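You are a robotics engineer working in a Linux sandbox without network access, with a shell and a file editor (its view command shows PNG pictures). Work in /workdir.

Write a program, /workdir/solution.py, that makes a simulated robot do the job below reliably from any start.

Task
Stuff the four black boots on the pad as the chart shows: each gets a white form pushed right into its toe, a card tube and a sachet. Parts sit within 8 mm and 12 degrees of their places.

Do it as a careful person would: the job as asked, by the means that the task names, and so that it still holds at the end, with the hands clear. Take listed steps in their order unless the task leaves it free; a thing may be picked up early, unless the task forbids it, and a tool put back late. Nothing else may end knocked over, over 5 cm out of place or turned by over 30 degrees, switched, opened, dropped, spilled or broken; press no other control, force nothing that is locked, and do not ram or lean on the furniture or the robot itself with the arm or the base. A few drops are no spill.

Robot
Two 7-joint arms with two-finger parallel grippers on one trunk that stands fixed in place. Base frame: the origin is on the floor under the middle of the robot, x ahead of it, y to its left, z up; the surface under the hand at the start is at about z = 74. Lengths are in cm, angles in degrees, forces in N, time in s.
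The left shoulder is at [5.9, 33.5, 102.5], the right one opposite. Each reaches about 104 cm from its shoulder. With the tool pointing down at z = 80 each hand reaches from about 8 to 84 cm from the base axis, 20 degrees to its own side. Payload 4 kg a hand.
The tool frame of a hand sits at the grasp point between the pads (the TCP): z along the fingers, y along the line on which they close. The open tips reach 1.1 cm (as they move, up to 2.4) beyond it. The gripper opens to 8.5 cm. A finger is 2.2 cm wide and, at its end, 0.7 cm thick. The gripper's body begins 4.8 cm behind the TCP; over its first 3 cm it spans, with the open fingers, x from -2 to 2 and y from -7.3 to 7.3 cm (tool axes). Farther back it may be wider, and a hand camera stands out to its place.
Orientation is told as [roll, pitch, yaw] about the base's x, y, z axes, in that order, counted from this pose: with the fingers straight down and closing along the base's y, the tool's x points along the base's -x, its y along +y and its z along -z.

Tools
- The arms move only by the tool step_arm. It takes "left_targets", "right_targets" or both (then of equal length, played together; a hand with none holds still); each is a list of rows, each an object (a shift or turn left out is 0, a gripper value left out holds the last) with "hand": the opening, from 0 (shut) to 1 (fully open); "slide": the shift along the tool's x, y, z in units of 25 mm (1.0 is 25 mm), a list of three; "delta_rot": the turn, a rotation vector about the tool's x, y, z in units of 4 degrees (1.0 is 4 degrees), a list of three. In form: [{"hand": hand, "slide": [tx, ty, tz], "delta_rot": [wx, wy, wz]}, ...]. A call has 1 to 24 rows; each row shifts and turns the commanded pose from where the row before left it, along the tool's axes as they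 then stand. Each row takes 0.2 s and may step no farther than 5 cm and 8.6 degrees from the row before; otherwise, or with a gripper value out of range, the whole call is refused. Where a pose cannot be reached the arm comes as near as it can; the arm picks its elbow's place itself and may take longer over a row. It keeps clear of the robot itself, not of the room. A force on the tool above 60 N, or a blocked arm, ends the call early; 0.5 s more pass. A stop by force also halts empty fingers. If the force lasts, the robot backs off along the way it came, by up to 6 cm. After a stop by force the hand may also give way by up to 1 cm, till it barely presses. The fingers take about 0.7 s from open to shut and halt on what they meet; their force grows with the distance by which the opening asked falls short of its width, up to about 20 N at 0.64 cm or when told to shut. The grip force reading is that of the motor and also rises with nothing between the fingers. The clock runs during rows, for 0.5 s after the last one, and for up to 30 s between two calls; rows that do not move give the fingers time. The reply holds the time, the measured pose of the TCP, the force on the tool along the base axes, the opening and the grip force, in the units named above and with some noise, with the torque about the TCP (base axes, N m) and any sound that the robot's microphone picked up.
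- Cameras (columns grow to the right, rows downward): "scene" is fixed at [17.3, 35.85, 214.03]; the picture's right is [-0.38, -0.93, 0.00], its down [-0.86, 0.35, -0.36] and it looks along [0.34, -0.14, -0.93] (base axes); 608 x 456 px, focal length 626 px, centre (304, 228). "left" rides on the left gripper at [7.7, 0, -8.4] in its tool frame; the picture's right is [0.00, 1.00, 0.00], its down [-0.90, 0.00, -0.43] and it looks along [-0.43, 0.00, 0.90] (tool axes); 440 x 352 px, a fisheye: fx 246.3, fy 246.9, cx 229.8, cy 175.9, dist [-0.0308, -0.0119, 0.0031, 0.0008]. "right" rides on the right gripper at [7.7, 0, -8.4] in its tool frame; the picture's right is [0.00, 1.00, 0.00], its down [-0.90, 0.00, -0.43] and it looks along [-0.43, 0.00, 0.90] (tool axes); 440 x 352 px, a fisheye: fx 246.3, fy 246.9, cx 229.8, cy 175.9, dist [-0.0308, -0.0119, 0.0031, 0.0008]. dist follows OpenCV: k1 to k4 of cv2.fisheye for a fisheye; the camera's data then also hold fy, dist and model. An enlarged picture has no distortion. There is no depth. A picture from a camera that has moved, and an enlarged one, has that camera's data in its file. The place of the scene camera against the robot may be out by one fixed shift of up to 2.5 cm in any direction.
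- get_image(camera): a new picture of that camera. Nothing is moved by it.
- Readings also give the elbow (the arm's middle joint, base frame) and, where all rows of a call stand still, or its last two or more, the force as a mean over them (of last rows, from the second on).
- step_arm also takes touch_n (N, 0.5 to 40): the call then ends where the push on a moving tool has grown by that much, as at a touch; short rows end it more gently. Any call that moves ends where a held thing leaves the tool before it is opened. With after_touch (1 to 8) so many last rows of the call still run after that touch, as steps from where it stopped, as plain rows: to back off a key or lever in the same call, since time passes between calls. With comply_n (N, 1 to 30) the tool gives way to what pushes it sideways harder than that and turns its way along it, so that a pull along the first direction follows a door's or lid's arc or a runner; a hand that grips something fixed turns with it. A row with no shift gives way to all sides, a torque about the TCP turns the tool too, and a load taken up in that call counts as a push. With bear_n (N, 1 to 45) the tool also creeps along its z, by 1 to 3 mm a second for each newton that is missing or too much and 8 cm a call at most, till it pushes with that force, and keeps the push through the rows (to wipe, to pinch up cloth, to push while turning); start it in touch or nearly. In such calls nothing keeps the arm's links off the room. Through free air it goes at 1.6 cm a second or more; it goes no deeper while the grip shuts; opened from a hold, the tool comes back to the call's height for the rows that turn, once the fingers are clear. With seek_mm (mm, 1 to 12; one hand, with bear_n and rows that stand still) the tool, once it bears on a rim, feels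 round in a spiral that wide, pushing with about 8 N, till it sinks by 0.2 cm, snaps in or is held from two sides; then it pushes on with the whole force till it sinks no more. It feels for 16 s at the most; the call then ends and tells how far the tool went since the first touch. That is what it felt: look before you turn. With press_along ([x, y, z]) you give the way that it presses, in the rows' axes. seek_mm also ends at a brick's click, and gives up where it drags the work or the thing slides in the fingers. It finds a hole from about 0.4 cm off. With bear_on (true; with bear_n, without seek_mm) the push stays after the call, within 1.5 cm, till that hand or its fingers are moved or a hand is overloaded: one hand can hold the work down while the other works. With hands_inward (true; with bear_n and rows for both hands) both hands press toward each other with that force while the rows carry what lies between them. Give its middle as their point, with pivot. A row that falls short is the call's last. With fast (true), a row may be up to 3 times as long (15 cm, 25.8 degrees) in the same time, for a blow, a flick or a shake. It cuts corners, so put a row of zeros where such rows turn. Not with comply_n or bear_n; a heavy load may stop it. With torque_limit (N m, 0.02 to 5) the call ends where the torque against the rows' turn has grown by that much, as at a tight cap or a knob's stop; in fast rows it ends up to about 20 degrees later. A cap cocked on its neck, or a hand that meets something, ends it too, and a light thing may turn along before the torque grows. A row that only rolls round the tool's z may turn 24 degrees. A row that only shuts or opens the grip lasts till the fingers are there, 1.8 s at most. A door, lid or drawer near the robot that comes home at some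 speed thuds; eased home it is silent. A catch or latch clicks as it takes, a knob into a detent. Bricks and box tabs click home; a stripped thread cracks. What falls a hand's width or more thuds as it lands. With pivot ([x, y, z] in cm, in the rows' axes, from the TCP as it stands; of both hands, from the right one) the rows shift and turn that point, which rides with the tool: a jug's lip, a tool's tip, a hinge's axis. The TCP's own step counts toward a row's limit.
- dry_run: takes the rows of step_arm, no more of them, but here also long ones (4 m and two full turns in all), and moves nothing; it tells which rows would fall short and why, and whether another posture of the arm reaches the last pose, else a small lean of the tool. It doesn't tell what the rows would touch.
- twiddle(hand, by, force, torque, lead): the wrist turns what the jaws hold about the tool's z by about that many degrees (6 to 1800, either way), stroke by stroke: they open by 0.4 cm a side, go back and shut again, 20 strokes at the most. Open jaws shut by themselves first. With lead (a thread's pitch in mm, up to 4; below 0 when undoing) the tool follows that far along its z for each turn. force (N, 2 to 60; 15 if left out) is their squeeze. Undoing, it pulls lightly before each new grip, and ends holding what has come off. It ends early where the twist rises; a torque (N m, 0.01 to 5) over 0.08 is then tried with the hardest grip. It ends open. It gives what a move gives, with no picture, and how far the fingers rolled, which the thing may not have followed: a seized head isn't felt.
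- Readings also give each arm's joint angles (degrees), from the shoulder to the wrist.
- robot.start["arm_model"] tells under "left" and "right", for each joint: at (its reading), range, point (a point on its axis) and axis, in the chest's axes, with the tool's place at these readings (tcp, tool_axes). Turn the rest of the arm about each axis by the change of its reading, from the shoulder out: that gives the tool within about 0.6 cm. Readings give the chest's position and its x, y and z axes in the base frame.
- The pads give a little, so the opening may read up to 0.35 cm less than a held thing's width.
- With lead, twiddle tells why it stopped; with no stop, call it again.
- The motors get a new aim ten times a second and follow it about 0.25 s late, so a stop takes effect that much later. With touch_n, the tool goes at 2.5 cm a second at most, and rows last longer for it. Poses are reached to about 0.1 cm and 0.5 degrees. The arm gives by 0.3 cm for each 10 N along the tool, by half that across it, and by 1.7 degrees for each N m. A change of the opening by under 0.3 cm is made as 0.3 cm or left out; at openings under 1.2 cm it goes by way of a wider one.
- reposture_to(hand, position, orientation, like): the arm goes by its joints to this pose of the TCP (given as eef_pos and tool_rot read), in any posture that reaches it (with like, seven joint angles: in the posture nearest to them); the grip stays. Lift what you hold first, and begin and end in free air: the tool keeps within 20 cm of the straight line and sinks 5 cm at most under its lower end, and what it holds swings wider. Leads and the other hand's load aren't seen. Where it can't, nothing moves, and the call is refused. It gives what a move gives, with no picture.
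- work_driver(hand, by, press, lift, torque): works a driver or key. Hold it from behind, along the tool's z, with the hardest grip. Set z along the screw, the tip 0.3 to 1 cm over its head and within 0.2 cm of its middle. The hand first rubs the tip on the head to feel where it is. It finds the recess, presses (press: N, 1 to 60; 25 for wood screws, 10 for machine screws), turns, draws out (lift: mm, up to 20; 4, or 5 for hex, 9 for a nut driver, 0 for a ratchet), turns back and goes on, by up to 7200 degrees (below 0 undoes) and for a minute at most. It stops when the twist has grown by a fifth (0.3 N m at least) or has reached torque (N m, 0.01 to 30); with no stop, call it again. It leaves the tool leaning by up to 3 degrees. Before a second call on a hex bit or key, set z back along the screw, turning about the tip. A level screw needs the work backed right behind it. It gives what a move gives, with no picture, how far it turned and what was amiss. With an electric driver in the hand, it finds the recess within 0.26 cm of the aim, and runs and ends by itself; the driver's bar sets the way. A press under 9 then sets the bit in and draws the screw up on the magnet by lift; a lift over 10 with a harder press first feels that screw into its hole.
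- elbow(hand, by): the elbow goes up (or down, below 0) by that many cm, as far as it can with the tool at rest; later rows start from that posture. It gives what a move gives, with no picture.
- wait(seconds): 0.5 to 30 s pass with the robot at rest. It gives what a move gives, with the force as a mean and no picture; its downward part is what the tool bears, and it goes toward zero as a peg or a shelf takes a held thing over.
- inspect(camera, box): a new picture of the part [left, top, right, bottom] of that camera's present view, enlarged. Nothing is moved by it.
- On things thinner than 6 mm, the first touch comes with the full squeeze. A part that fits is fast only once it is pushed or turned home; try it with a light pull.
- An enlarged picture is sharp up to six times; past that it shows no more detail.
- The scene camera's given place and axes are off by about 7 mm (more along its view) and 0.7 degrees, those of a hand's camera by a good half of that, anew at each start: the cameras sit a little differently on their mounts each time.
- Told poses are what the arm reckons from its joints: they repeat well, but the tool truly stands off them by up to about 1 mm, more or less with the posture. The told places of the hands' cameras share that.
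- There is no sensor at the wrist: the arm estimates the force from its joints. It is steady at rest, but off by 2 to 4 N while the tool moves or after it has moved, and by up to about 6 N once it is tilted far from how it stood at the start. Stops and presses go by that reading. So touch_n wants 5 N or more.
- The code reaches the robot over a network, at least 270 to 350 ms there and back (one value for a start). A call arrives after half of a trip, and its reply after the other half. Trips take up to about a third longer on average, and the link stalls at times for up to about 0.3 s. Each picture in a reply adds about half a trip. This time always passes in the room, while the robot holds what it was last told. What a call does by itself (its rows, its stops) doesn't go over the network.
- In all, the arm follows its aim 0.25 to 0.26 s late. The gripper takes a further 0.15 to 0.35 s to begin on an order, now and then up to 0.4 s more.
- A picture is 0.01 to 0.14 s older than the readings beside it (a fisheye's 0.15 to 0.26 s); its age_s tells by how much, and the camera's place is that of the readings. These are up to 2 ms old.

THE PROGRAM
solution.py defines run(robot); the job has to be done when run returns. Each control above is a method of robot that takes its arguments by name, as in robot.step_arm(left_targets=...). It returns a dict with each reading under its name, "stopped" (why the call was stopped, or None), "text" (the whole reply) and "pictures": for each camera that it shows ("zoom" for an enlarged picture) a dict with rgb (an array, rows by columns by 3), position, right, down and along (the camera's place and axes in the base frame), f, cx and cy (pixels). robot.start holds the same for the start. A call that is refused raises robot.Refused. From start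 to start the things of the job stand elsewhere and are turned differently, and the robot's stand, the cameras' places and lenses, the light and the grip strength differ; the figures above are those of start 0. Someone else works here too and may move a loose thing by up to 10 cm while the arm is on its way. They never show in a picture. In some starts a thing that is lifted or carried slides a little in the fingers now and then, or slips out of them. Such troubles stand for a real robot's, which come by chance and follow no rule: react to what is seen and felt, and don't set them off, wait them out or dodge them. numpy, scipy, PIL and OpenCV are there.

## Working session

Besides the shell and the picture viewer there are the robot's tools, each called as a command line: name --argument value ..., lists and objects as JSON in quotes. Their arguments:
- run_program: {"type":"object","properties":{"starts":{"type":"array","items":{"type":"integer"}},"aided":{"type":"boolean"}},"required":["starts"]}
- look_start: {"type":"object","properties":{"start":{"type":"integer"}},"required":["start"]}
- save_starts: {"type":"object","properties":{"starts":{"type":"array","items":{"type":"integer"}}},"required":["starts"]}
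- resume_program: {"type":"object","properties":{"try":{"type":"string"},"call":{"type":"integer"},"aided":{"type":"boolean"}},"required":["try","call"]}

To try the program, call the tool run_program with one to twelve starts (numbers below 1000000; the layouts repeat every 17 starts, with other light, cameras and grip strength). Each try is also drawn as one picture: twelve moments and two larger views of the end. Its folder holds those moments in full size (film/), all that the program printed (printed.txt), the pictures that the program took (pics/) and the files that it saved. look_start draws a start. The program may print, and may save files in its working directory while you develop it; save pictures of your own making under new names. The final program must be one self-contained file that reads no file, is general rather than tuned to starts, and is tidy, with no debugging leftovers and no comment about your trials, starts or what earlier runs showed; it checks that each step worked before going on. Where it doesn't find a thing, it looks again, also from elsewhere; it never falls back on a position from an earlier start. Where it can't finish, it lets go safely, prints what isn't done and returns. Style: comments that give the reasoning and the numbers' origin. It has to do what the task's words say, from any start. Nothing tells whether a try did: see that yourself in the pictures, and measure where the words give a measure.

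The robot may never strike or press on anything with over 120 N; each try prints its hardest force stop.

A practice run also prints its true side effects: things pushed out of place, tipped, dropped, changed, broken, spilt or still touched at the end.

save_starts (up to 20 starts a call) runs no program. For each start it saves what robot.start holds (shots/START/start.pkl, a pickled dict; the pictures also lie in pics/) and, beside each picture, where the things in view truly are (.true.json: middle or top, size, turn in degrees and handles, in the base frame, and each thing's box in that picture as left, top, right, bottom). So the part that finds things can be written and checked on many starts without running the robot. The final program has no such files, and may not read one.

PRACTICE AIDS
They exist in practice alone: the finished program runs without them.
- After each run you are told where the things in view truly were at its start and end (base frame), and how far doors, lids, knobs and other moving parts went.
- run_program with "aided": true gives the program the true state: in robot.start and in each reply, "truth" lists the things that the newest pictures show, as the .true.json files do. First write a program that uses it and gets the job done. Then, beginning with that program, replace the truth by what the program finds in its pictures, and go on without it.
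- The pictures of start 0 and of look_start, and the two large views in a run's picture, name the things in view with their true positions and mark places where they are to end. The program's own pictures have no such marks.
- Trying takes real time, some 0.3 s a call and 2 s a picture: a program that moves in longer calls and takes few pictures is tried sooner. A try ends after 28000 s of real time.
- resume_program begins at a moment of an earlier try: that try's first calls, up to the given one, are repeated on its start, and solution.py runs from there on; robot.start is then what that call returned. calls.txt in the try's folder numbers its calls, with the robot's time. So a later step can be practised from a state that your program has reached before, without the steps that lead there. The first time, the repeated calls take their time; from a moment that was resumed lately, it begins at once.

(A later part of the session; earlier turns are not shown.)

```bash
cd /workdir; ls; cat build.sh; cat solution.py; wc -l src/*; grep -E 'OFF|INS|TROUBLE|tongue' runs/016_start*/log.txt | cut -c1-220
```

```text
__pycache__
aided.py
ba.py
build.sh
cl.npz
dev.py
drops.py
ds.py
final.py
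formS.npy
formfit.py
formfit2.py
formfit3.py
formfit4.py
formp.npy
geo.py
grid.py
lay.py
lib.py
mont.py
pics
plan1.py
plan2.py
plan3.py
plan4.py
reach.py
rec.py
rect.py
rect2.py
ribs.npy
runs
sdf.npy
shapefit.py
shots
sift.pkl
solution.py
src
start0
t.py
t1.py
t10.py
t11.py
t12.py
t13.py
t2.py
t3.py
t4.py
t5.py
t6.py
t7.py
t8.py
t9.py
tabfit.py
v
vis.py
#!/bin/sh
cd /workdir; cat src/[a-z]_*.py > final.py
import sys; sys.path.insert(0,'/workdir')
from rec import drive
import final as F, numpy as np
def exp(job,r):
    job.take_stock()
    fi=F.form_in; even=int(r.start['left_eef_pos'][0]*100)%2
    mv=F.Arm.move
    def move(s,*g,**k):
        if k.get('touch_n')==8 and len(g)>5:
            out=[]
            for part in (g[:3],g[3:5],g[5:7],g[7:]):
                ok=mv(s,*part,**dict(k,touch_n=14)); out.append((F.put(s.pose,s.load.in_hand[:3,3])[2].round(1),s.force))
                if not ok: break
            r.say('INS',*out); return ok
        return mv(s,*g,**k)
    F.Arm.move=move
    for b,off in zip(job.boots,(.35,-.6,.6,-.35) if even else (-.35,.6,-.6,.35)):
        F.form_in=lambda B,*a: fi(B@F.shift(y=off),*a); r.say('OFF',off)
        for _ in range(4):
            try:
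                if job.form_step(b): b.done.append('form'); break
            except F.Trouble as t: r.say('TROUBLE',t); job.recover(F.Form); F.form_in=fi
    F.Arm.move=mv
    F.DROP_LIKING=lambda az: abs(az%180-90)/30
    for b in job.boots: job.tube_step(b); job.tube_step(b)
    for b in job.boots[::-1]: job.sachet_step(b)
def run(robot): drive(robot,exp)
   93 src/a_base.py
  172 src/b_arm.py
   17 src/c_parts.py
  304 src/d_view.py
  110 src/e_shapes.py
  114 src/f_things.py
  360 src/g_job.py
 1170 total
runs/016_start12/log.txt:[53] OFF -0.35
runs/016_start12/log.txt:[56] tongue None 7
runs/016_start12/log.txt:[67] TROUBLE the boot is not where it was
runs/016_start12/log.txt:[79] tongue None 7
runs/016_start12/log.txt:[95] INS (np.float64(88.8), array([-2. , -1. ,  0.2])) (np.float64(85.5), array([-1.7, -1.1,  1.2])) (np.float64(82.4), array([ 1.1,  0.8, -0.4])) (np.float64(80.2), array([0.6, 1.8, 0. ]))
runs/016_start12/log.txt:[100] tongue -8.53 109
runs/016_start12/log.txt:[109] tongue -4.11 82
runs/016_start12/log.txt:[109] OFF 0.6
runs/016_start12/log.txt:[112] tongue None 7
runs/016_start12/log.txt:[128] INS (np.float64(89.0), array([-0.8,  0. ,  6.5])) (np.float64(85.6), array([-2. , -0.1,  4.5])) (np.float64(82.4), array([-3.1, -0.1,  3.6])) (np.float64(81.2), array([-3.6, -1.3, -2.1]))
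runs/016_start12/log.txt:[133] tongue -9.23 122
runs/016_start12/log.txt:[142] tongue -4.21 84
runs/016_start12/log.txt:[142] OFF -0.6
runs/016_start12/log.txt:[145] tongue None 9
runs/016_start12/log.txt:[153] TROUBLE the arm was stopped
runs/016_start12/log.txt:[164] tongue None 10
runs/016_start12/log.txt:[180] INS (np.float64(88.8), array([-1.7, -1. ,  1.5])) (np.float64(85.5), array([-1.6,  0.1, -0.8])) (np.float64(82.4), array([-0.8, -0.6,  0.3])) (np.float64(80.2), array([-1.4, -1.4, -0.3]))
runs/016_start12/log.txt:[185] tongue -8.71 124
runs/016_start12/log.txt:[194] tongue -4.2 79
runs/016_start12/log.txt:[194] OFF 0.35
runs/016_start12/log.txt:[197] tongue None 12
runs/016_start12/log.txt:[214] INS (np.float64(88.8), array([-1.2, -2.6,  0.9])) (np.float64(85.5), array([-1.7, -1.8,  0.7])) (np.float64(82.4), array([-0.5, -1.4, -0.3])) (np.float64(80.4), array([-0.5, -0.3,  4.1]))
runs/016_start12/log.txt:[219] tongue -8.72 116
runs/016_start12/log.txt:[228] tongue -4.08 78
runs/016_start15/log.txt:[50] OFF -0.35
runs/016_start15/log.txt:[53] tongue None 6
runs/016_start15/log.txt:[64] TROUBLE the boot is not where it was
runs/016_start15/log.txt:[76] tongue None 5
runs/016_start15/log.txt:[87] TROUBLE the boot is not where it was
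runs/016_start15/log.txt:[99] tongue None 7
runs/016_start15/log.txt:[115] INS (np.float64(88.8), array([ 1.4,  0.3, -0.3])) (np.float64(85.4), array([ 1.3, -0.1,  2.5])) (np.float64(82.4), array([ 0.7,  1.3, -1.5])) (np.float64(80.1), array([ 0.5,  1.5, -1.2]))
runs/016_start15/log.txt:[120] tongue -8.77 116
runs/016_start15/log.txt:[126] OFF 0.6
runs/016_start15/log.txt:[129] tongue None 6
runs/016_start15/log.txt:[145] INS (np.float64(88.9), array([ 0.9, -1.2, -0.3])) (np.float64(85.6), array([ 0.7, -1.7, -0.1])) (np.float64(82.4), array([ 0. ,  0.3, -0.4])) (np.float64(81.5), array([-0.4,  1.9,  0. ]))
runs/016_start15/log.txt:[150] tongue -9.73 127
runs/016_start15/log.txt:[159] tongue -4.25 91
runs/016_start15/log.txt:[159] OFF -0.6
runs/016_start15/log.txt:[162] tongue None 10
runs/016_start15/log.txt:[178] INS (np.float64(88.8), array([ 1.3,  1.7, -1.1])) (np.float64(85.5), array([1.7, 2.3, 1. ])) (np.float64(82.4), array([1.3, 1.2, 0.5])) (np.float64(80.2), array([-0.7,  1.3, -0.7]))
runs/016_start15/log.txt:[183] tongue -8.87 123
runs/016_start15/log.txt:[192] tongue -4.3 85
runs/016_start15/log.txt:[192] OFF 0.35
runs/016_start15/log.txt:[195] tongue None 13
runs/016_start15/log.txt:[215] INS (np.float64(88.8), array([ 0.1, -0.9,  1.5])) (np.float64(85.4), array([ 0.6, -2.3, -0.2])) (np.float64(82.5), array([ 0.4,  0.5, -0.8])) (np.float64(80.1), array([-1.,  0., -2.]))
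runs/016_start15/log.txt:[220] tongue -9.07 132
runs/016_start15/log.txt:[233] tongue -4.25 74
runs/016_start16/log.txt:[50] OFF -0.35
runs/016_start16/log.txt:[53] tongue None 9
runs/016_start16/log.txt:[64] TROUBLE the boot is not where it was
runs/016_start16/log.txt:[76] tongue None 6
runs/016_start16/log.txt:[87] TROUBLE the boot is not where it was
runs/016_start16/log.txt:[98] tongue None 7
runs/016_start16/log.txt:[109] TROUBLE the boot is not where it was
runs/016_start16/log.txt:[121] tongue None 6
runs/016_start16/log.txt:[137] INS (np.float64(88.8), array([ 0.7,  3.2, -0.8])) (np.float64(85.4), array([ 1.4,  4.2, -1. ])) (np.float64(82.4), array([0.8, 2.5, 0.1])) (np.float64(80.2), array([-0.2,  2.6, -0.2]))
runs/016_start16/log.txt:[139] OFF 0.6
runs/016_start16/log.txt:[142] tongue None 5
runs/016_start16/log.txt:[158] INS (np.float64(88.8), array([-0.7,  2. ,  0.5])) (np.float64(85.5), array([0.9, 0.9, 0. ])) (np.float64(82.4), array([ 1.5,  2.9, -1.7])) (np.float64(80.2), array([ 1.9,  1.1, -1.6]))
runs/016_start16/log.txt:[163] tongue -9.13 109
runs/016_start16/log.txt:[172] tongue -4.22 86
runs/016_start16/log.txt:[172] OFF -0.6
runs/016_start16/log.txt:[175] tongue None 8
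runs/016_start16/log.txt:[191] INS (np.float64(88.8), array([ 1. ,  3.7, -0.6])) (np.float64(85.5), array([ 0.5,  5.2, -0.1])) (np.float64(82.4), array([ 1. ,  2.5, -2.2])) (np.float64(80.1), array([ 2.3,  3.6, -3.2]))
runs/016_start16/log.txt:[196] tongue -8.78 123
runs/016_start16/log.txt:[205] tongue -4.12 83
runs/016_start16/log.txt:[205] OFF 0.35
runs/016_start16/log.txt:[208] tongue None 14
runs/016_start16/log.txt:[220] TROUBLE the arm was stopped
runs/016_start16/log.txt:[231] tongue None 16
runs/016_start16/log.txt:[247] INS (np.float64(88.8), array([-0.1,  3.8, -0.8])) (np.float64(85.5), array([1.2, 3. , 0.1])) (np.float64(82.4), array([ 0.3,  3.4, -1.1])) (np.float64(80.2), array([ 0.7,  2.7, -1.8]))
runs/016_start16/log.txt:[252] tongue -9.25 123
runs/016_start16/log.txt:[261] tongue -4.27 76
```

```bash
cd /workdir; cat src/a_base.py src/b_arm.py src/c_parts.py
```

```text
import copy
import itertools

import cv2
import numpy as np
from scipy.interpolate import PchipInterpolator
from scipy.ndimage import gaussian_filter, map_coordinates
from scipy.optimize import least_squares
from scipy.spatial.transform import Rotation

TABLE = 74.0
X, Y, Z = np.eye(3)


# ---------------------------------------------------------------- poses (4 x 4, cm)

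def pose(R=np.eye(3), p=(0, 0, 0)):
    M = np.eye(4)
    M[:3, :3], M[:3, 3] = R, p
    return M


def shift(x=0.0, y=0.0, z=0.0):
    return pose(p=(x, y, z))


def spin(rotvec):
    """A turn by a rotation vector in degrees."""
    return pose(Rotation.from_rotvec(rotvec, degrees=True).as_matrix())


def flat(x, y, z, yaw):
    return shift(x, y, z) @ spin(yaw * Z)


def turn_of(M):
    return Rotation.from_matrix(M[:3, :3]).as_rotvec(degrees=True)


def heading(M):
    return np.degrees(np.arctan2(M[1, 0], M[0, 0]))


def inv(M):
    return np.linalg.inv(M)


def put(M, points):
    return np.asarray(points, float) @ M[:3, :3].T + M[:3, 3]


def norm(v):
    return np.linalg.norm(v, axis=-1)


def unit(v):
    return v / (norm(v)[..., None] + 1e-12)


def dot(a, b):
    return (a * b).sum(-1)


def cos(deg):
    return np.cos(np.radians(deg))


def sin(deg):
    return np.sin(np.radians(deg))


def blend(A, B, s):
    M = A @ spin(s * turn_of(inv(A) @ B))
    M[:3, 3] = (1 - s) * A[:3, 3] + s * B[:3, 3]
    return M


def subdivide(poses, step, angle):
    """The poses after the first, with more between them so that no stride exceeds step and angle."""
    out = []
    for A, B in zip(poses, poses[1:]):
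        D = inv(A) @ B
        n = max(1, int(np.ceil(max(norm(D[:3, 3]) / step, norm(turn_of(D)) / angle))))
        out += [blend(A, B, (i + 1) / n) for i in range(n)]
    return out


DOWN = spin(180 * Y)  # the tool at roll = pitch = yaw = 0; its camera is then on the robot's side


def pointing(azimuth, tilt):
    """The tool tilted from straight down toward the azimuth, the camera on its upper side."""
    return spin(azimuth * Z) @ spin(-tilt * Y) @ spin(180 * Z) @ DOWN


# ---------------------------------------------------------------- the hand and the room

OPEN = 8.5
CLEAR = 96.5  # carrying height of the lowest point: the boots' pull tabs end at 94.1


def tip_reach(gap):
    """How far the fingertips stand beyond the TCP: they swing on 5.7 cm links, 2.4 cm when shut."""
    return 2.4 - 5.68 + np.sqrt(5.7 ** 2 - (gap / 2 - 0.61) ** 2)


def hand_points(gap):
    """Points on the hand's outline in the tool frame, measured in pictures of the gripper."""
    g, r = gap / 2, tip_reach(gap)
    knee = 6.35 + 0.22 * g
    finger = [(1.1, g + 0.65, r), (1.1, g + 1.3, r - 1.1), (1.1, g + 1.3, r - 3.7), (1.95, g + 2.9, r - 4.7),
              (1.4, knee, -6.6), (2.0, 4.2, -8.5), (3.0, 3.0, -14)]
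    lines = [finger, [(1.1, g, r), (1.1, g, r - 3.7), (2.0, 1.0, -4.8), (2.0, 0, -4.8)]]
    points = [np.linspace(a, b, 5) * (sx, sy, 1) for line in lines for a, b in zip(line, line[1:])
              for sx in (-1, 1) for sy in (-1, 1)]
    points.append(list(itertools.product((-5.7, 4.5, 7, 9.7), (-2, 0, 2), (-7, -9.5, -12))))  # camera and its mount
    points.append([(5 * cos(a), 5 * sin(a), z) for a in range(0, 360, 45) for z in range(-36, -14, 3)])  # wrist
    return np.vstack(points)


def clearance(poses, points, columns):
    """Least distance of points that ride on the poses from the table and from upright columns (x, y, radius, top)."""
    P = np.vstack([put(M, points) for M in poses])
    least = P[:, 2].min() - TABLE
    P = P[P[:, 2] < 104]
    if len(P):
        C = columns[((columns[:, :2] > P[:, :2].min(0) - 8) & (columns[:, :2] < P[:, :2].max(0) + 8)).all(1)]
        aside = np.hypot(P[:, None, 0] - C[:, 0], P[:, None, 1] - C[:, 1]) - C[:, 2]
        least = np.maximum(aside, P[:, None, 2] - C[:, 3]).min(initial=least)
    return least


# ---------------------------------------------------------------- an arm

UPPER, FORE, WRIST = 42.1, 31.45, 31.0  # link lengths, from the arm model


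class Trouble(Exception):
    """A step did not work out."""


class Arm:
    def __init__(self, robot, side):
        self.robot, self.side = robot, side
        joint = np.array(robot.start["arm_model"][side]["point"]) + robot.start["chest position"]
        self.shoulder = np.r_[joint[0, :2], joint[1, 2]]
        self.note(robot.start)
        self.aim = self.pose  # rows count from the commanded pose, so it is tracked here
        self.outward = 1 if side == "left" else -1
        self.calibration = ()
        self.load = None

    def note(self, reply):
        read = lambda name: reply[f"{self.side}_{name}"]
        R = Rotation.from_euler("xyz", read("tool_rot"), degrees=True).as_matrix()
        self.pose = pose(R, read("eef_pos")) @ DOWN
        self.gap, self.force = read("finger_gap"), np.array(read("ft_force"))
        self.stopped, self.text = reply["stopped"], reply["text"]

    def look(self):
        return View(self.robot.get_image(camera=self.side)["pictures"][self.side], self.gap, *self.calibration)

    def slack(self, poses, roll=True):
        """Degrees to spare at the tightest joint for each pose, with the elbow swung up to 45 degrees aside."""
        M = np.asarray(poses)[..., None, :, :]
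        t = M[..., :3, 2]
        v = M[..., :3, 3] - WRIST * t - self.shoulder
        d, e = norm(v), unit(v)
        angle = lambda c: np.degrees(np.arccos(np.clip(c, -1, 1)))
        lift = angle((UPPER ** 2 + d ** 2 - FORE ** 2) / (2 * UPPER * d))[..., None]
        up = unit(Z - e * e[..., 2:])
        swing = np.arange(-45, 46, 15)[:, None]
        upper = cos(lift) * e + sin(lift) * (cos(swing) * up + sin(swing) * np.cross(e, up))
        fore = unit(v - UPPER * upper)
        bend = angle((d ** 2 - UPPER ** 2 - FORE ** 2) / (2 * UPPER * FORE))
        # Joint 4 ends at 145 and loses its grip on the distance near 0, joint 6 ends at 117, joint 7 at 175.
        spare = np.minimum(np.minimum(bend - 20, 141 - bend), 113 - angle(dot(fore, t)))
        spare = np.where(d > UPPER + FORE, -20 - d + UPPER + FORE, spare)
        if roll:
            hinge = unit(np.cross(fore, t))
            hinge *= np.where(dot(hinge, np.cross(upper, fore)) < 0, -1, 1)[..., None]
            spare = np.minimum(spare, 168 - angle(-dot(hinge, M[..., :3, 1])))
        return (spare - 0.1 * abs(swing[:, 0])).max(-1)

    def reaches(self, *poses):
        return self.slack(poses).min() >= 0

    def rows(self, poses):
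        steps = [inv(A) @ B for A, B in zip([self.aim] + poses, poses)]
        return [{"slide": list(D[:3, 3] / 2.5), "delta_rot": list(turn_of(D) / 4)} for D in steps]

    def move(self, *goals, step=4.0, angle=7.5, gap=None, **options):
        """Go through the goals in straight lines; False if the move was stopped."""
        poses = subdivide([self.aim, *goals], step, angle)
        for i in range(0, len(poses), 24):
            part = poses[i:i + 24]
            rows = self.rows(part)
            if gap is not None:
                rows[0]["hand"] = min(1.0, gap / OPEN)
            self.note(self.robot.step_arm(**{f"{self.side}_targets": rows}, **options))
            short = norm(self.pose[:3, 3] - part[-1][:3, 3]) > 1.5
            if self.stopped or short:
                self.aim = self.pose
                return False
            self.aim = blend(part[-1], self.pose, 0.3)  # bleeds off any error in the tracked aim
        return True

    def grip(self, gap):
        self.note(self.robot.step_arm(**{f"{self.side}_targets": [{"hand": min(1.0, gap / OPEN)}]}))

    def would_reach(self, poses):
        keep = np.unique(np.linspace(0, len(poses) - 1, 24).round().astype(int))
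        try:
            reply = self.robot.dry_run(**{f"{self.side}_targets": self.rows([poses[i] for i in keep])})
        except self.robot.Refused:
            return False
        return "fall short" not in reply["text"]

    def within_reach(self, M):
        """The pose, slid toward or away from the shoulder by as little as brings it within reach."""
        out = unit((M[:3, 3] - WRIST * M[:3, 2] - self.shoulder) * (1, 1, 0))
        tries = np.repeat(M[None], 61, 0)
        tries[:, :3, 3] += np.array(sorted(range(-40, 21), key=abs))[:, None] * out
        return tries[np.argmax(self.slack(tries, roll=False) >= 0)]

    def route(self, A, B, body, extra_turn=0):
        """Up from A till the body is above everything, across, and down to B."""
        raised = lambda M: shift(z=max(0, CLEAR - put(M, body)[:, 2].min())) @ M
        axis = np.cross(A[:3, 2], B[:3, 2])
        swing = unit(axis) * np.degrees(np.arctan2(norm(axis), A[:3, 2] @ B[:3, 2]))
        twist = turn_of(inv(spin(swing) @ A) @ B)[2]
        twist -= extra_turn * np.sign(twist)
        a, b = raised(A)[:3, 3], raised(B)[:3, 3]
        n = int(max(norm(b - a) / 4, np.hypot(norm(swing), twist) / 7.5)) + 2
        across = [raised(pose((spin(s * swing) @ A @ spin(s * twist * Z))[:3, :3], a + s * (b - a)))
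                  for s in np.linspace(0, 1, n)]
        rise, sink = subdivide([A, across[0]], 3, 7.5), subdivide([across[-1], B], 3, 7.5)
        # The doubled corners let the arm, which follows late, catch up before it turns.
        return [self.within_reach(M) for M in rise + across + across[-1:] + sink[:-1]] + [B]

    def unwind(self, goal):
        """Go by the joints to high above the goal, into a posture with the shoulder and the wrist unwound."""
        high = lambda M: self.within_reach(shift(z=max(0, 117 - M[2, 3])) @ M)  # it may sink by 5 and swing a load of 16
        self.move(high(self.aim))
        M = high(goal)
        angles = Rotation.from_matrix((M @ inv(DOWN))[:3, :3]).as_euler("xyz", degrees=True)
        try:
            self.note(self.robot.reposture_to(hand=self.side, position=list(M[:3, 3]), orientation=list(angles),
                                              like=[0, 30, 0, 80, 0, 70, 0]))
        except self.robot.Refused:
            pass
        self.aim = self.pose

    def travel(self, goal, gap=None, then=()):
        """Go to the goal over the top of everything, in a posture from which the poses in then are in reach too."""
        body = hand_points(self.gap if gap is None else gap)
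        if self.load:
            body = np.vstack([body, put(self.load.in_hand, self.load.hull)])
        for attempt, extra_turn in enumerate((0, 360, 0, 360)):
            if attempt == 2:
                self.unwind(goal)
            way = self.route(self.aim, goal, body, extra_turn)
            if self.would_reach(way + subdivide([goal, *then], 3, 7.5)):
                return self.move(*way, step=4.6, angle=8.2, gap=gap)
        raise Trouble(f"the {self.side} arm finds no way to {goal[:3, 3].round()}")


# ---------------------------------------------------------------- the parts' shapes

def tongue_pinch(roll, lean, depth=2.0, side=1):
    """The tool's pose in the form's frame when it pinches the tongue."""
    along, out = np.array([cos(44), 0, -sin(44)]), np.array([sin(44), 0, cos(44)])
    normal, round_ = cos(roll) * out + sin(roll) * Y, cos(roll) * Y - sin(roll) * out
    z = cos(lean) * along - sin(lean) * round_
    x = -side * (cos(lean) * round_ + sin(lean) * along)
    middle = np.array([-7.9, 0, 9.45]) - 3.9 * out + 3.65 * normal + (abs(lean) / 90 + depth / 2 * cos(lean)) * along
    return pose(np.c_[x, np.cross(z, x), z], middle + (depth / 2 - 2.4) * z)


def form_in(boot, x, z, pitch):
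    """The form's pose with its rear lower corners at x, z in the boot's frame, nose down by pitch."""
    return boot @ shift(x, 0, z) @ spin(pitch * Y) @ shift(3.3, 0, -0.4)
```

```bash
cd /workdir; cat src/d_view.py src/e_shapes.py
```

```text
# ---------------------------------------------------------------- pictures

CAMERA = shift(7.7, 0, -8.4) @ spin(-25.56 * Y) @ spin(90 * Z)  # the hand camera in the tool frame, as told


class View:
    """A hand camera's picture. The mount corrects the camera's told place; white is the table's colour."""

    def __init__(self, picture, gap, mount=np.eye(4), white=160.0):
        self.rgb, self.gap = picture["rgb"], gap
        axes = np.c_[picture["right"], picture["down"], picture["along"]]
        self.told = pose(Rotation.from_matrix(axes).as_matrix(), picture["position"])
        self.focal = np.array([picture["f"], picture.get("fy", picture["f"])])
        self.centre = np.array([picture["cx"], picture["cy"]])
        self.lens = np.r_[picture["dist"][::-1], 1]
        self.adjust(mount, white)

    def adjust(self, mount, white):
        self.camera = self.told @ mount
        self.free = self.unhidden()
        # Tones put the table at 200; the square root evens out grain and contrast from black leather to white pulp.
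        tone = 200 * np.sqrt((self.rgb + 2.0) / white)
        grey = tone.mean(-1, keepdims=True)
        self.tone = np.float32(gaussian_filter(grey, (0.7, 0.7, 0)) + gaussian_filter(tone - grey, (1.1, 1.1, 0)))

    @property
    def eye(self):
        return self.camera[:3, 3]

    def project(self, points):
        p = (points - self.eye) @ self.camera[:3, :3]
        r = np.hypot(p[..., 0], p[..., 1]) + 1e-9
        angle = np.minimum(np.arctan2(r, p[..., 2]), 1.4)
        return self.centre + self.focal * p[..., :2] * (angle * np.polyval(self.lens, angle ** 2) / r)[..., None]

    def rays(self, pixels):
        """Unit rays in the camera's own axes."""
        q = (pixels - self.centre) / self.focal
        r = angle = norm(q)[..., None] + 1e-9
        for _ in range(8):
            angle = r / np.polyval(self.lens, angle ** 2)
        return np.concatenate([np.sin(angle) * q / r, np.cos(angle)], -1)

    def unhidden(self):
        """The pixels that show the room: not the hand, the picture's border or the fisheye's black corners."""
        mask = np.zeros(self.rgb.shape[:2], np.uint8)
        cv2.circle(mask, tuple(self.centre.astype(int).tolist()), 238, 1, -1)
        mask[:2] = mask[-2:] = mask[:, :2] = mask[:, -2:] = 0
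        g, r = self.gap / 2, tip_reach(self.gap)
        pieces = [[(1.1, g, r), (1.1, g + 0.7, r), (1.1, g + 1.35, r - 1.1), (1.1, g, r - 3.8), (1.1, g + 1.35, r - 3.8)],
                  [(1.4, g, r - 3.7), (1.4, g + 2, r - 3.7), (1.4, g + 3.3, r - 4.6), (1.95, 0.3, -6.5),
                   (1.95, g + 0.1, r - 4.2), (1.4, 6.5 + 0.22 * g, -6.3), (2.0, 5, -8)],
                  [(2.1, 0, -4.7), (2.1, 2.5, -4.7), (2.1, 4, -8), (2.1, 0, -8)]]
        for piece, side in itertools.product(pieces, (-1, 1)):
            corners = np.vstack([np.multiply(piece, (front, side, 1)) for front in (-1, 1)])
            pixels = self.project(put(self.told @ inv(CAMERA), corners))
            cv2.fillConvexPoly(mask, cv2.convexHull(pixels.round().astype(np.int32)), 0)
        return cv2.erode(mask, np.ones((5, 5), np.uint8)) > 0

    def behind(self, points):
        """The same view without what a convex thing with these points hides."""
        view, hidden = copy.copy(self), np.zeros(self.free.shape, np.uint8)
        cv2.fillConvexPoly(hidden, cv2.convexHull(self.project(points).round().astype(np.int32)), 1)
        view.free = self.free & (cv2.dilate(hidden, np.ones((11, 11), np.uint8)) == 0)
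        return view

    def shows(self, pixels):
        u, v = np.moveaxis(pixels.round().astype(int), -1, 0)
        return self.free[v.clip(0, self.free.shape[0] - 1), u.clip(0, self.free.shape[1] - 1)]

    def sample(self, pixels):
        q = pixels.astype(np.float32).reshape(len(pixels), -1, 2)
        return cv2.remap(self.tone, q, None, cv2.INTER_LINEAR, borderMode=cv2.BORDER_REPLICATE).reshape(
            *pixels.shape[:-1], 3)


# Things are found by their outlines. An outline is an array of edge elements, each four vectors: a point, the
# edge's direction, a step to one side (as far as the colour there holds), and a cue: how that side differs,
# as weights on the red, green and blue tones. The weights bring a usual edge to a contrast of 5 to 20.
LIGHTER, EITHER = np.full(3, 1 / 3), np.zeros(3)
BLUER = np.array([-1.5, 0, 1.5])  # pulp is 3 % bluer than the table, in shadow too
BROWNER = -0.2 * BLUER


def pulp_colour(tone):
    """From 0 to 1. Blue less red is about 0 on the table, 4 to 5 on a form and over 8 on the chart."""
    blue = tone[..., 2] - tone[..., 0]
    return np.interp(blue, (0, 3.2, 6.3, 8.5), (0, 1, 1, 0)) * np.interp(tone[..., 1], (120, 150), (0, 1))


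def outline(points, side, cue, along=None):
    points = np.asarray(points, float)
    along = np.gradient(points, axis=0) if along is None else along
    return np.stack(np.broadcast_arrays(points, unit(along), side, cue), 1)


def segment(a, b, side, cue, n=6):
    return outline(np.linspace(a, b, n + 2)[1:-1], side, cue)


def carried(M, edges):
    out = edges.copy()
    out[:, :3] = edges[:, :3] @ M[:3, :3].T
    out[:, 0] += M[:3, 3]
    return out


def seen_as(shape, M, view):
    """shape(eye) gives the outline that an eye sees, both in the thing's own frame."""
    return shape(put(inv(M), view.eye))


def in_picture(view, edges):
    """The elements' pixels, and unit steps along them and across them toward their cue's side."""
    point, along, side, _ = edges.transpose(1, 0, 2)
    at = view.project(point)
    along = unit(view.project(point + 0.05 * along) - at)
    across = along[:, ::-1] * (1, -1)
    return at, along, across * np.where(dot(view.project(point + 0.1 * side) - at, across) < 0, -1, 1)[:, None]


def contrast(view, cue, a, b, along=np.zeros((1, 1, 2))):
    """How far the tones at the pixels a differ from those at b as the cues say (elements by rows)."""
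    step = np.mean([view.sample(a + d) - view.sample(b + d) for d in along], 0)
    return np.where(cue.any(1)[:, None], dot(step, cue[:, None]), abs(step.mean(-1))) * (view.shows(a) & view.shows(b))


def find_edges(view, edges, reach):
    """For each element the nearest clear edge in the picture: its normal, its pixel and a weight (0: none)."""
    at, along, across = in_picture(view, edges)
    offsets = np.arange(-reach, reach + 0.1, 0.5)
    a, b = (at[:, None] + (offsets + k)[:, None] * across[:, None] for k in (1, -1))
    found = contrast(view, edges[:, 3], a, b, [k * along[:, None] for k in (-1.5, 0, 1.5)])
    before, peak, after, offsets = found[:, :-2], found[:, 1:-1], found[:, 2:], offsets[1:-1]
    weight = np.where((peak >= before) & (peak > after) & (peak > 1.5), peak / (abs(peak) + 6), 0)  # grain: up to 1.5
    best = (weight * np.exp(-0.7 * (offsets / reach) ** 2)).argmax(1)
    before, peak, after, weight = (a[np.arange(len(best)), best] for a in (before, peak, after, weight))
    offset = offsets[best] + 0.25 * np.clip((after - before) / (2 * peak - before - after + 1e-6), -1, 1)
    return across, at + offset[:, None] * across, weight * view.shows(at)


def search(shape, views, attitudes, middle, extent, step=1.0, apart=4.0, colour=None):
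    """Slide a shape over a grid round the middle (x, y) in each attitude. Gives (score, pose), the best first."""
    grid = np.array(list(itertools.product(*(np.arange(-e, e + 0.01, step) for e in extent), [0]))) + (*middle[:2], 0)
    blocks = np.unique((grid - grid[0]) // 12, axis=0, return_inverse=True)[1].ravel()  # an outline holds over 12 cm
    total, count = np.zeros((2, len(attitudes), len(grid)))
    for (k, A), view, block in itertools.product(enumerate(attitudes), views, range(blocks.max() + 1)):
        spots = grid[blocks == block]
        edges = carried(A, seen_as(shape, shift(*spots.mean(0)) @ A, view))
        edges = edges[edges[:, 3].any(1) & (norm(edges[:, 2]) > 0.25)]
        edges = edges[::1 + len(edges) // 45]
        if len(edges):
            a, b = (view.project(spots[:, None] + edges[:, 0] + sign * edges[:, 2]) for sign in (1, -1))
            shown, a, b = view.shows(a) & view.shows(b), view.sample(a), view.sample(b)
            agrees = colour(a) - colour(b) if colour else np.clip(dot(a - b, edges[:, 3]) / 4, -1, 1)
            worth = 0.03 + unit(view.eye - spots - edges[:, 0].mean(0))[:, 2] ** 8  # from above, less is hidden
            total[k, blocks == block] += worth * (shown * agrees).mean(1)
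            count[k, blocks == block] += worth * shown.mean(1)
    scores = total / (count + 0.06)  # a glimpse counts for less than a full view
    found, best = [], scores.max(0)
    while best.max() > 0.1 and len(found) < 12:
        i = best.argmax()
        found.append((best[i], shift(*grid[i]) @ attitudes[scores[:, i].argmax()]))
        best[norm(grid - grid[i]) < apart] = 0
    return found


def fit(shape, views, guess, spread, pivot):
    """Move a shape's outline onto the edges in the views. Gives its pose and how well it then matches.

    spread says how far the thing may be from the guess, in cm along and degrees about the pivot's axes.
    """
    scale, rest = np.diag(spread)[np.nonzero(spread)], inv(pivot) @ guess

    def placed(x):
        change, M = x @ scale, np.tile(np.eye(4), (*x.shape[:-1], 1, 1))
        M[..., :3, :3], M[..., :3, 3] = Rotation.from_rotvec(change[..., 3:], degrees=True).as_matrix(), change[..., :3]
        return pivot @ M @ rest

    def outlines(M):
        seen = [(view, seen_as(shape, M, view)) for view in views]
        return [(view, edges) for view, edges in seen if len(edges)]

    def settle(x):
        for reach in (5, 3, 2):
            M = placed(x)
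            seen = [(view, edges[:, 0], *find_edges(view, carried(M, edges), reach)) for view, edges in outlines(M)]

            def misses(dx):
                M = placed(x + dx)
                return np.concatenate([weight * dot(view.project(put(M, points)) - pixels, across)
                                       for view, points, across, pixels, weight in seen] + [0.4 * (x + dx)])

            x = x + least_squares(misses, 0 * x, loss="cauchy", f_scale=reach / 6, max_nfev=10).x
        return placed(x), match(shape, views, placed(x))

    # Shadows and seams give false edges, so the whole range is tried roughly before the best places are settled.
    tries = np.random.default_rng(0).uniform(-1.2, 1.2, (min(3000, 40 ** len(scale)), len(scale)))
    poses, rough = placed(tries), np.zeros(len(tries))
    for view, edges in outlines(guess):
        edges = edges[::1 + len(edges) // 70]
        across = 2 * in_picture(view, carried(guess, edges))[2][:, None]
        at = view.project((poses[:, :3, :3] @ edges[:, 0].T + poses[:, :3, 3:]).transpose(2, 0, 1))
        found = contrast(view, edges[:, 3], at + across, at - across)
        rough += (found / (abs(found) + 10)).mean(0)
    starts = [0 * tries[0]]
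    for _ in range(3):
        starts.append(tries[rough.argmax()])
        rough[norm(tries - starts[-1]) < 0.35] = -9
    return max(map(settle, starts), key=lambda result: result[1])


def match(shape, views, M):
    """How well the pictures bear out the shape at this pose, from 0 to 1."""
    scores = []
    for view in views:
        edges = carried(M, seen_as(shape, M, view))
        if len(edges):
            across, pixels, weight = find_edges(view, edges, 2.5)
            at = view.project(edges[:, 0])
            scores += list((np.minimum(2 * weight, 1) * np.exp(-dot(at - pixels, across) ** 2 / 2))[view.shows(at)])
    return sum(scores) / max(len(scores), 16)


def pad_edges():
    """The edges of the open hand's pads as its own camera sees them, in the tool frame."""
    face, tip = 4.26, tip_reach(OPEN)
    inner, outer, root = face + 0.11, face + 0.635, tip - 3.74  # the light plate behind the dark rubber
    edges = np.vstack([segment((1.1, inner, tip - 0.3), (1.1, inner, root), Y, LIGHTER, 8),
                       segment((1.1, outer, tip - 1.4), (1.1, outer, root), -Y, LIGHTER),
                       segment((1.1, inner, root), (1.1, outer, root), Z, LIGHTER, 4),
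                       segment((-1.1, face, tip - 0.3), (-1.1, face, root), -X, LIGHTER, 8),
                       segment((1, face, tip), (-1, face, tip), Z, LIGHTER)])
    return np.vstack([edges, carried(np.diag([1, -1, 1, 1]), edges)])


def matched_rays(views):
    """Rows of two views' numbers and their rays to a feature that both show."""
    sift = cv2.SIFT_create(contrastThreshold=0.02, enable_precise_upscale=True)
    found, pairs = [], []
    for view in views:
        grey = cv2.cvtColor(view.rgb, cv2.COLOR_RGB2GRAY)
        grey = cv2.resize(grey, None, fx=2, fy=2, interpolation=cv2.INTER_CUBIC)
        keys, looks = sift.detectAndCompute(grey, view.free.astype(np.uint8).repeat(2, 0).repeat(2, 1))
        found.append((view.rays(np.array([k.pt for k in keys]).reshape(-1, 2) / 2 - 0.25), looks))
    for i, j in itertools.combinations(range(len(views)), 2):
        if norm(views[i].eye - views[j].eye) > 3 and min(len(found[i][0]), len(found[j][0])) > 2:
            for a, b in cv2.BFMatcher().knnMatch(found[i][1], found[j][1], k=2):
                if a.distance < 0.7 * b.distance:
                    pairs.append([i, j, *found[i][0][a.queryIdx], *found[j][0][a.trainIdx]])
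    return np.array(pairs).reshape(-1, 8)


def calibrate(views):
    """A camera's true seat on its mount and the table's colour in it, from several views with the hand open.

    Rays to a far feature must meet, which settles the camera's turn; the finger pads must show where they are,
    which settles its place.
    """
    pairs, told = matched_rays(views), np.array([view.told for view in views])
    mount = lambda x: shift(*x[:3]) @ spin(x[3:])

    def ray_misses(x, pairs):
        A, B = ((told @ mount(x))[pairs[:, k].astype(int)] for k in (0, 1))
        a, b = dot(A[:, :3, :3], pairs[:, None, 2:5]), dot(B[:, :3, :3], pairs[:, None, 5:])
        across_a, across_b = (np.cross(B[:, :3, 3] - A[:, :3, 3], ray) for ray in (a, b))
        return views[0].focal[0] * dot(across_a, b) / np.hypot(norm(across_a), norm(across_b))  # pixels

    hand = copy.copy(views[0])  # in the mean of all views only the fingers stay sharp
    hand.tone, hand.free = np.mean([view.tone for view in views], 0), np.ones_like(hand.free)
    pads = carried(hand.told @ inv(CAMERA), pad_edges())
    x = np.zeros(6)
    for limit, reach in ((6, 0), (2, 0), (1.5, 7), (1.5, 4), (1, 2)):  # pixels
        good = pairs[abs(ray_misses(x, pairs)) < limit]
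        hand.camera = hand.told @ mount(x)
        across, pixels, weight = find_edges(hand, pads, max(reach, 2))

        def misses(x):
            hand.camera = hand.told @ mount(x)
            on_pads = (reach > 0) * weight * dot(hand.project(pads[:, 0]) - pixels, across)
            # The rays' errors go together (they are the arm's), so their number must not outvote the pads.
            return np.r_[ray_misses(x, good) * min(1, 10 / np.sqrt(len(good) + 1)), on_pads, 0.5 * x]

        x = least_squares(misses, x, loss="soft_l1", f_scale=0.3).x
    return mount(x), table_colour(views)


def table_colour(views):
    """The commonest light colour on a grid over the table."""
    grid = np.array(list(itertools.product(range(34, 90), range(-60, 80), [TABLE])))
    colours = []
    for view in views:
        pixels = view.project(grid)
        u, v = pixels[view.shows(pixels)].round().astype(int).T
        colours.append(gaussian_filter(view.rgb + 2.0, (1.5, 1.5, 0))[v, u])
    colours = np.vstack(colours)
    colours = colours[colours[:, 1] > 0.7 * np.percentile(colours[:, 1], 85)]
    blue = colours[:, 2] / colours[:, 0]
    for width in (0.06, 0.03, 0.015, 0.015):
        alike = abs(blue - np.median(blue)) < width
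        colours, blue = colours[alike], blue[alike]
    return colours.mean(0)


# ---------------------------------------------------------------- the things' shapes, measured in pictures

def ring(a, b, z, side, cue, n=36):
    """An ellipse round the z axis; side is the step outward."""
    t = np.arange(n) * 360 / n
    along = np.c_[-a * sin(t), b * cos(t), 0 * t]
    return outline(np.c_[a * cos(t), b * sin(t), z + 0 * t], side * unit(np.cross(along, Z)), cue, along)


# A form is a thin shell, open below and behind. Its frame lies on the table, x toward the tip. Each rib, from the
# cut rear edge to the tip, gives the x and z of its feet, the x and z of its crest, and its half width.
RIBS = [(-2.5, 0.2, -8.0, 9.35, 3.33), (-1.15, 0.2, -4.6, 6.35, 3.23), (1.0, 0.25, -1.3, 4.55, 3.13),
        (3.5, 0.25, 3.5, 3.8, 2.9), (5.45, 0.3, 6.55, 2.95, 2.7), (6.3, 0.35, 7.9, 0.5, 2.4)]


def form_surface():
    foot_x, foot_z, crest_x, crest_z, width = PchipInterpolator(range(6), RIBS)(np.linspace(0, 5, 21)).T[..., None]
    t = np.linspace(2, 178, 31)
    aside, rise = np.sign(cos(t)) * abs(cos(t)) ** 0.87, sin(t) ** 0.87  # a little squarer than an ellipse
    return np.stack([foot_x + (crest_x - foot_x) * rise ** 0.53, width * aside, foot_z + (crest_z - foot_z) * rise], -1)


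FORM = form_surface()
FORM_NORMALS = unit(np.cross(np.gradient(FORM, axis=1), np.gradient(FORM, axis=0)))


def form_outline(eye):
    surface, normals = FORM, FORM_NORMALS
    sight = unit(eye - surface)
    facing, forward = dot(normals, sight), unit(np.gradient(surface, axis=0))
    points, inward, along = [], [], []
    for f, S, N in ((facing, surface, normals), (facing.T, surface.swapaxes(0, 1), normals.swapaxes(0, 1))):
        i, j = np.nonzero(f[:, 1:] * f[:, :-1] < 0)  # where the surface turns away
        s = (f[i, j] / (f[i, j] - f[i, j + 1]))[:, None]
        points.append(S[i, j] + s * (S[i, j + 1] - S[i, j]))
        inward.append(-N[i, j] - s * (N[i, j + 1] - N[i, j]))
        along.append(np.cross(inward[-1], eye - points[-1]))
    cut = dot(forward[0], sight[0]) < -0.3  # where the rear edge shows its brown cut face
    for where, into, shown in ((np.s_[:, 0], surface[:, 1] - surface[:, 0], facing[:, 0] > 0),
                               (np.s_[:, -1], surface[:, -2] - surface[:, -1], facing[:, -1] > 0),
                               (np.s_[-1], -forward[-1], (facing[-1] > 0) & (np.arange(31) % 2 == 0)),
                               (np.s_[0], forward[0], (facing[0] > 0) & ~cut)):
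        points.append(surface[where][shown])
        inward.append(into[shown])
        along.append(np.gradient(surface[where], axis=0)[shown])
    points, inward, along = np.vstack(points), unit(np.vstack(inward)), np.vstack(along)
    cut &= (facing[0] > 0) | (dot(eye - surface[0, 15], (-0.88, 0, -0.47)) > -0.5 * abs(eye[1]))
    rear, out, round_ = surface[0][cut], normals[0][cut], np.gradient(surface[0], axis=0)[cut]
    return np.vstack([outline(points, 1.5 * inward, BLUER, along), outline(points, 0.5 * inward, EITHER, along),
                      outline(rear, -0.1 * out, BROWNER - LIGHTER / 2, round_)])



def boot_rim(out, side):
    """A line round a boot's mouth, so far outside the middle of its piping. It rises toward both ends.

    A boot's frame lies under the middle of its length, at floor level, x toward the toe.
    """
    rim = ring(6.06 + out, 3.73 + out, 91.02, side, LIGHTER, 48)
    c = rim[:, 0, 0] / (6.06 + out)
    rim[:, 0] += np.c_[-6.85 + 0 * c, 0 * c, 0.74 * c ** 2 + 0.35 * c]
    return rim[c > -0.99]


TAB = np.vstack([segment((-12.67, 0.67 * k, 92), (-13.13, 0.67 * k, 93.9), 0.3 * k * Y, LIGHTER, 4) for k in (-1, 1)]
                + [segment((-13.13, -0.67, 93.9), (-13.13, 0.67, 93.9), 0.2 * (Z - X), LIGHTER, 3)])
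MOUTH = np.vstack([boot_rim(0, 0.6), TAB])
TUBE_OUT, TUBE_IN, TUBE_LONG = 2.76, 2.485, 16.0
TUBE_END = np.vstack([ring(2.8, 2.8, TUBE_LONG, -0.1, EITHER), ring(2.47, 2.47, TUBE_LONG, 0.1, LIGHTER)])  # in a boot


def tube_outline(eye):
    """A tube's frame lies in its lower end."""
    edges = []
    for z, facing in ((0, eye[2] < 0), (TUBE_LONG, eye[2] > TUBE_LONG)):
        outer = ring(TUBE_OUT, TUBE_OUT, z, -0.4, BROWNER, 28)
        near = dot(eye[:2] - outer[:, 0, :2], outer[:, 0, :2]) > 0
        if facing:
            outer[near, 2] /= 4
            outer[near, 3] = LIGHTER  # the cut end against the wall
            edges += [outer, ring(TUBE_IN, TUBE_IN, z, 0.1, LIGHTER, 28)]
        else:
            outer[:, 2] = 0.4 * np.sign(TUBE_LONG / 2 - z) * Z
            edges.append(outer[near])
    away = norm(eye[:2])
    for k in (-1, 1) if away > TUBE_OUT + 1 else ():
        a = np.degrees(np.arctan2(eye[1], eye[0]) + k * np.arccos(TUBE_OUT / away))
        out = np.array([cos(a), sin(a), 0])
        edges.append(segment(TUBE_OUT * out, TUBE_OUT * out + TUBE_LONG * Z, -0.6 * out, BROWNER, 13))
    return np.vstack(edges)


SLOTS = [(x, y) for x in (-3.58, 3.58) for y in (-2.46, 2.46)]


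def rack_outline(eye):
    """The rack's frame lies on the table, x along its slots."""
    a, b, top = 6.95, 4.47, 2.16
    edges = []
    for x, y in SLOTS:
        mirror = np.diag([np.sign(x), np.sign(y), 1, 1])
        end, flank = np.where(put(mirror, eye)[:2] > (a, b), 0, top)  # of a side that shows, the foot is the outline
        quarter = [segment((a, 0, end), (a, b, end), -0.6 * X, BROWNER, 4), segment((0, b, flank), (a, b, flank), -0.6 * Y, BROWNER, 6)]
        edges += [carried(mirror, e) for e in quarter]
        for k in (-1, 1):
            edges += [segment((x - 2.13, y + 0.5 * k, top), (x + 2.13, y + 0.5 * k, top), 0.1 * k * Y, LIGHTER, 4),
                      segment((x + 2.13 * k, y - 0.5, top), (x + 2.13 * k, y + 0.5, top), 0.1 * k * X, LIGHTER, 2)]
    return np.vstack(edges)
```

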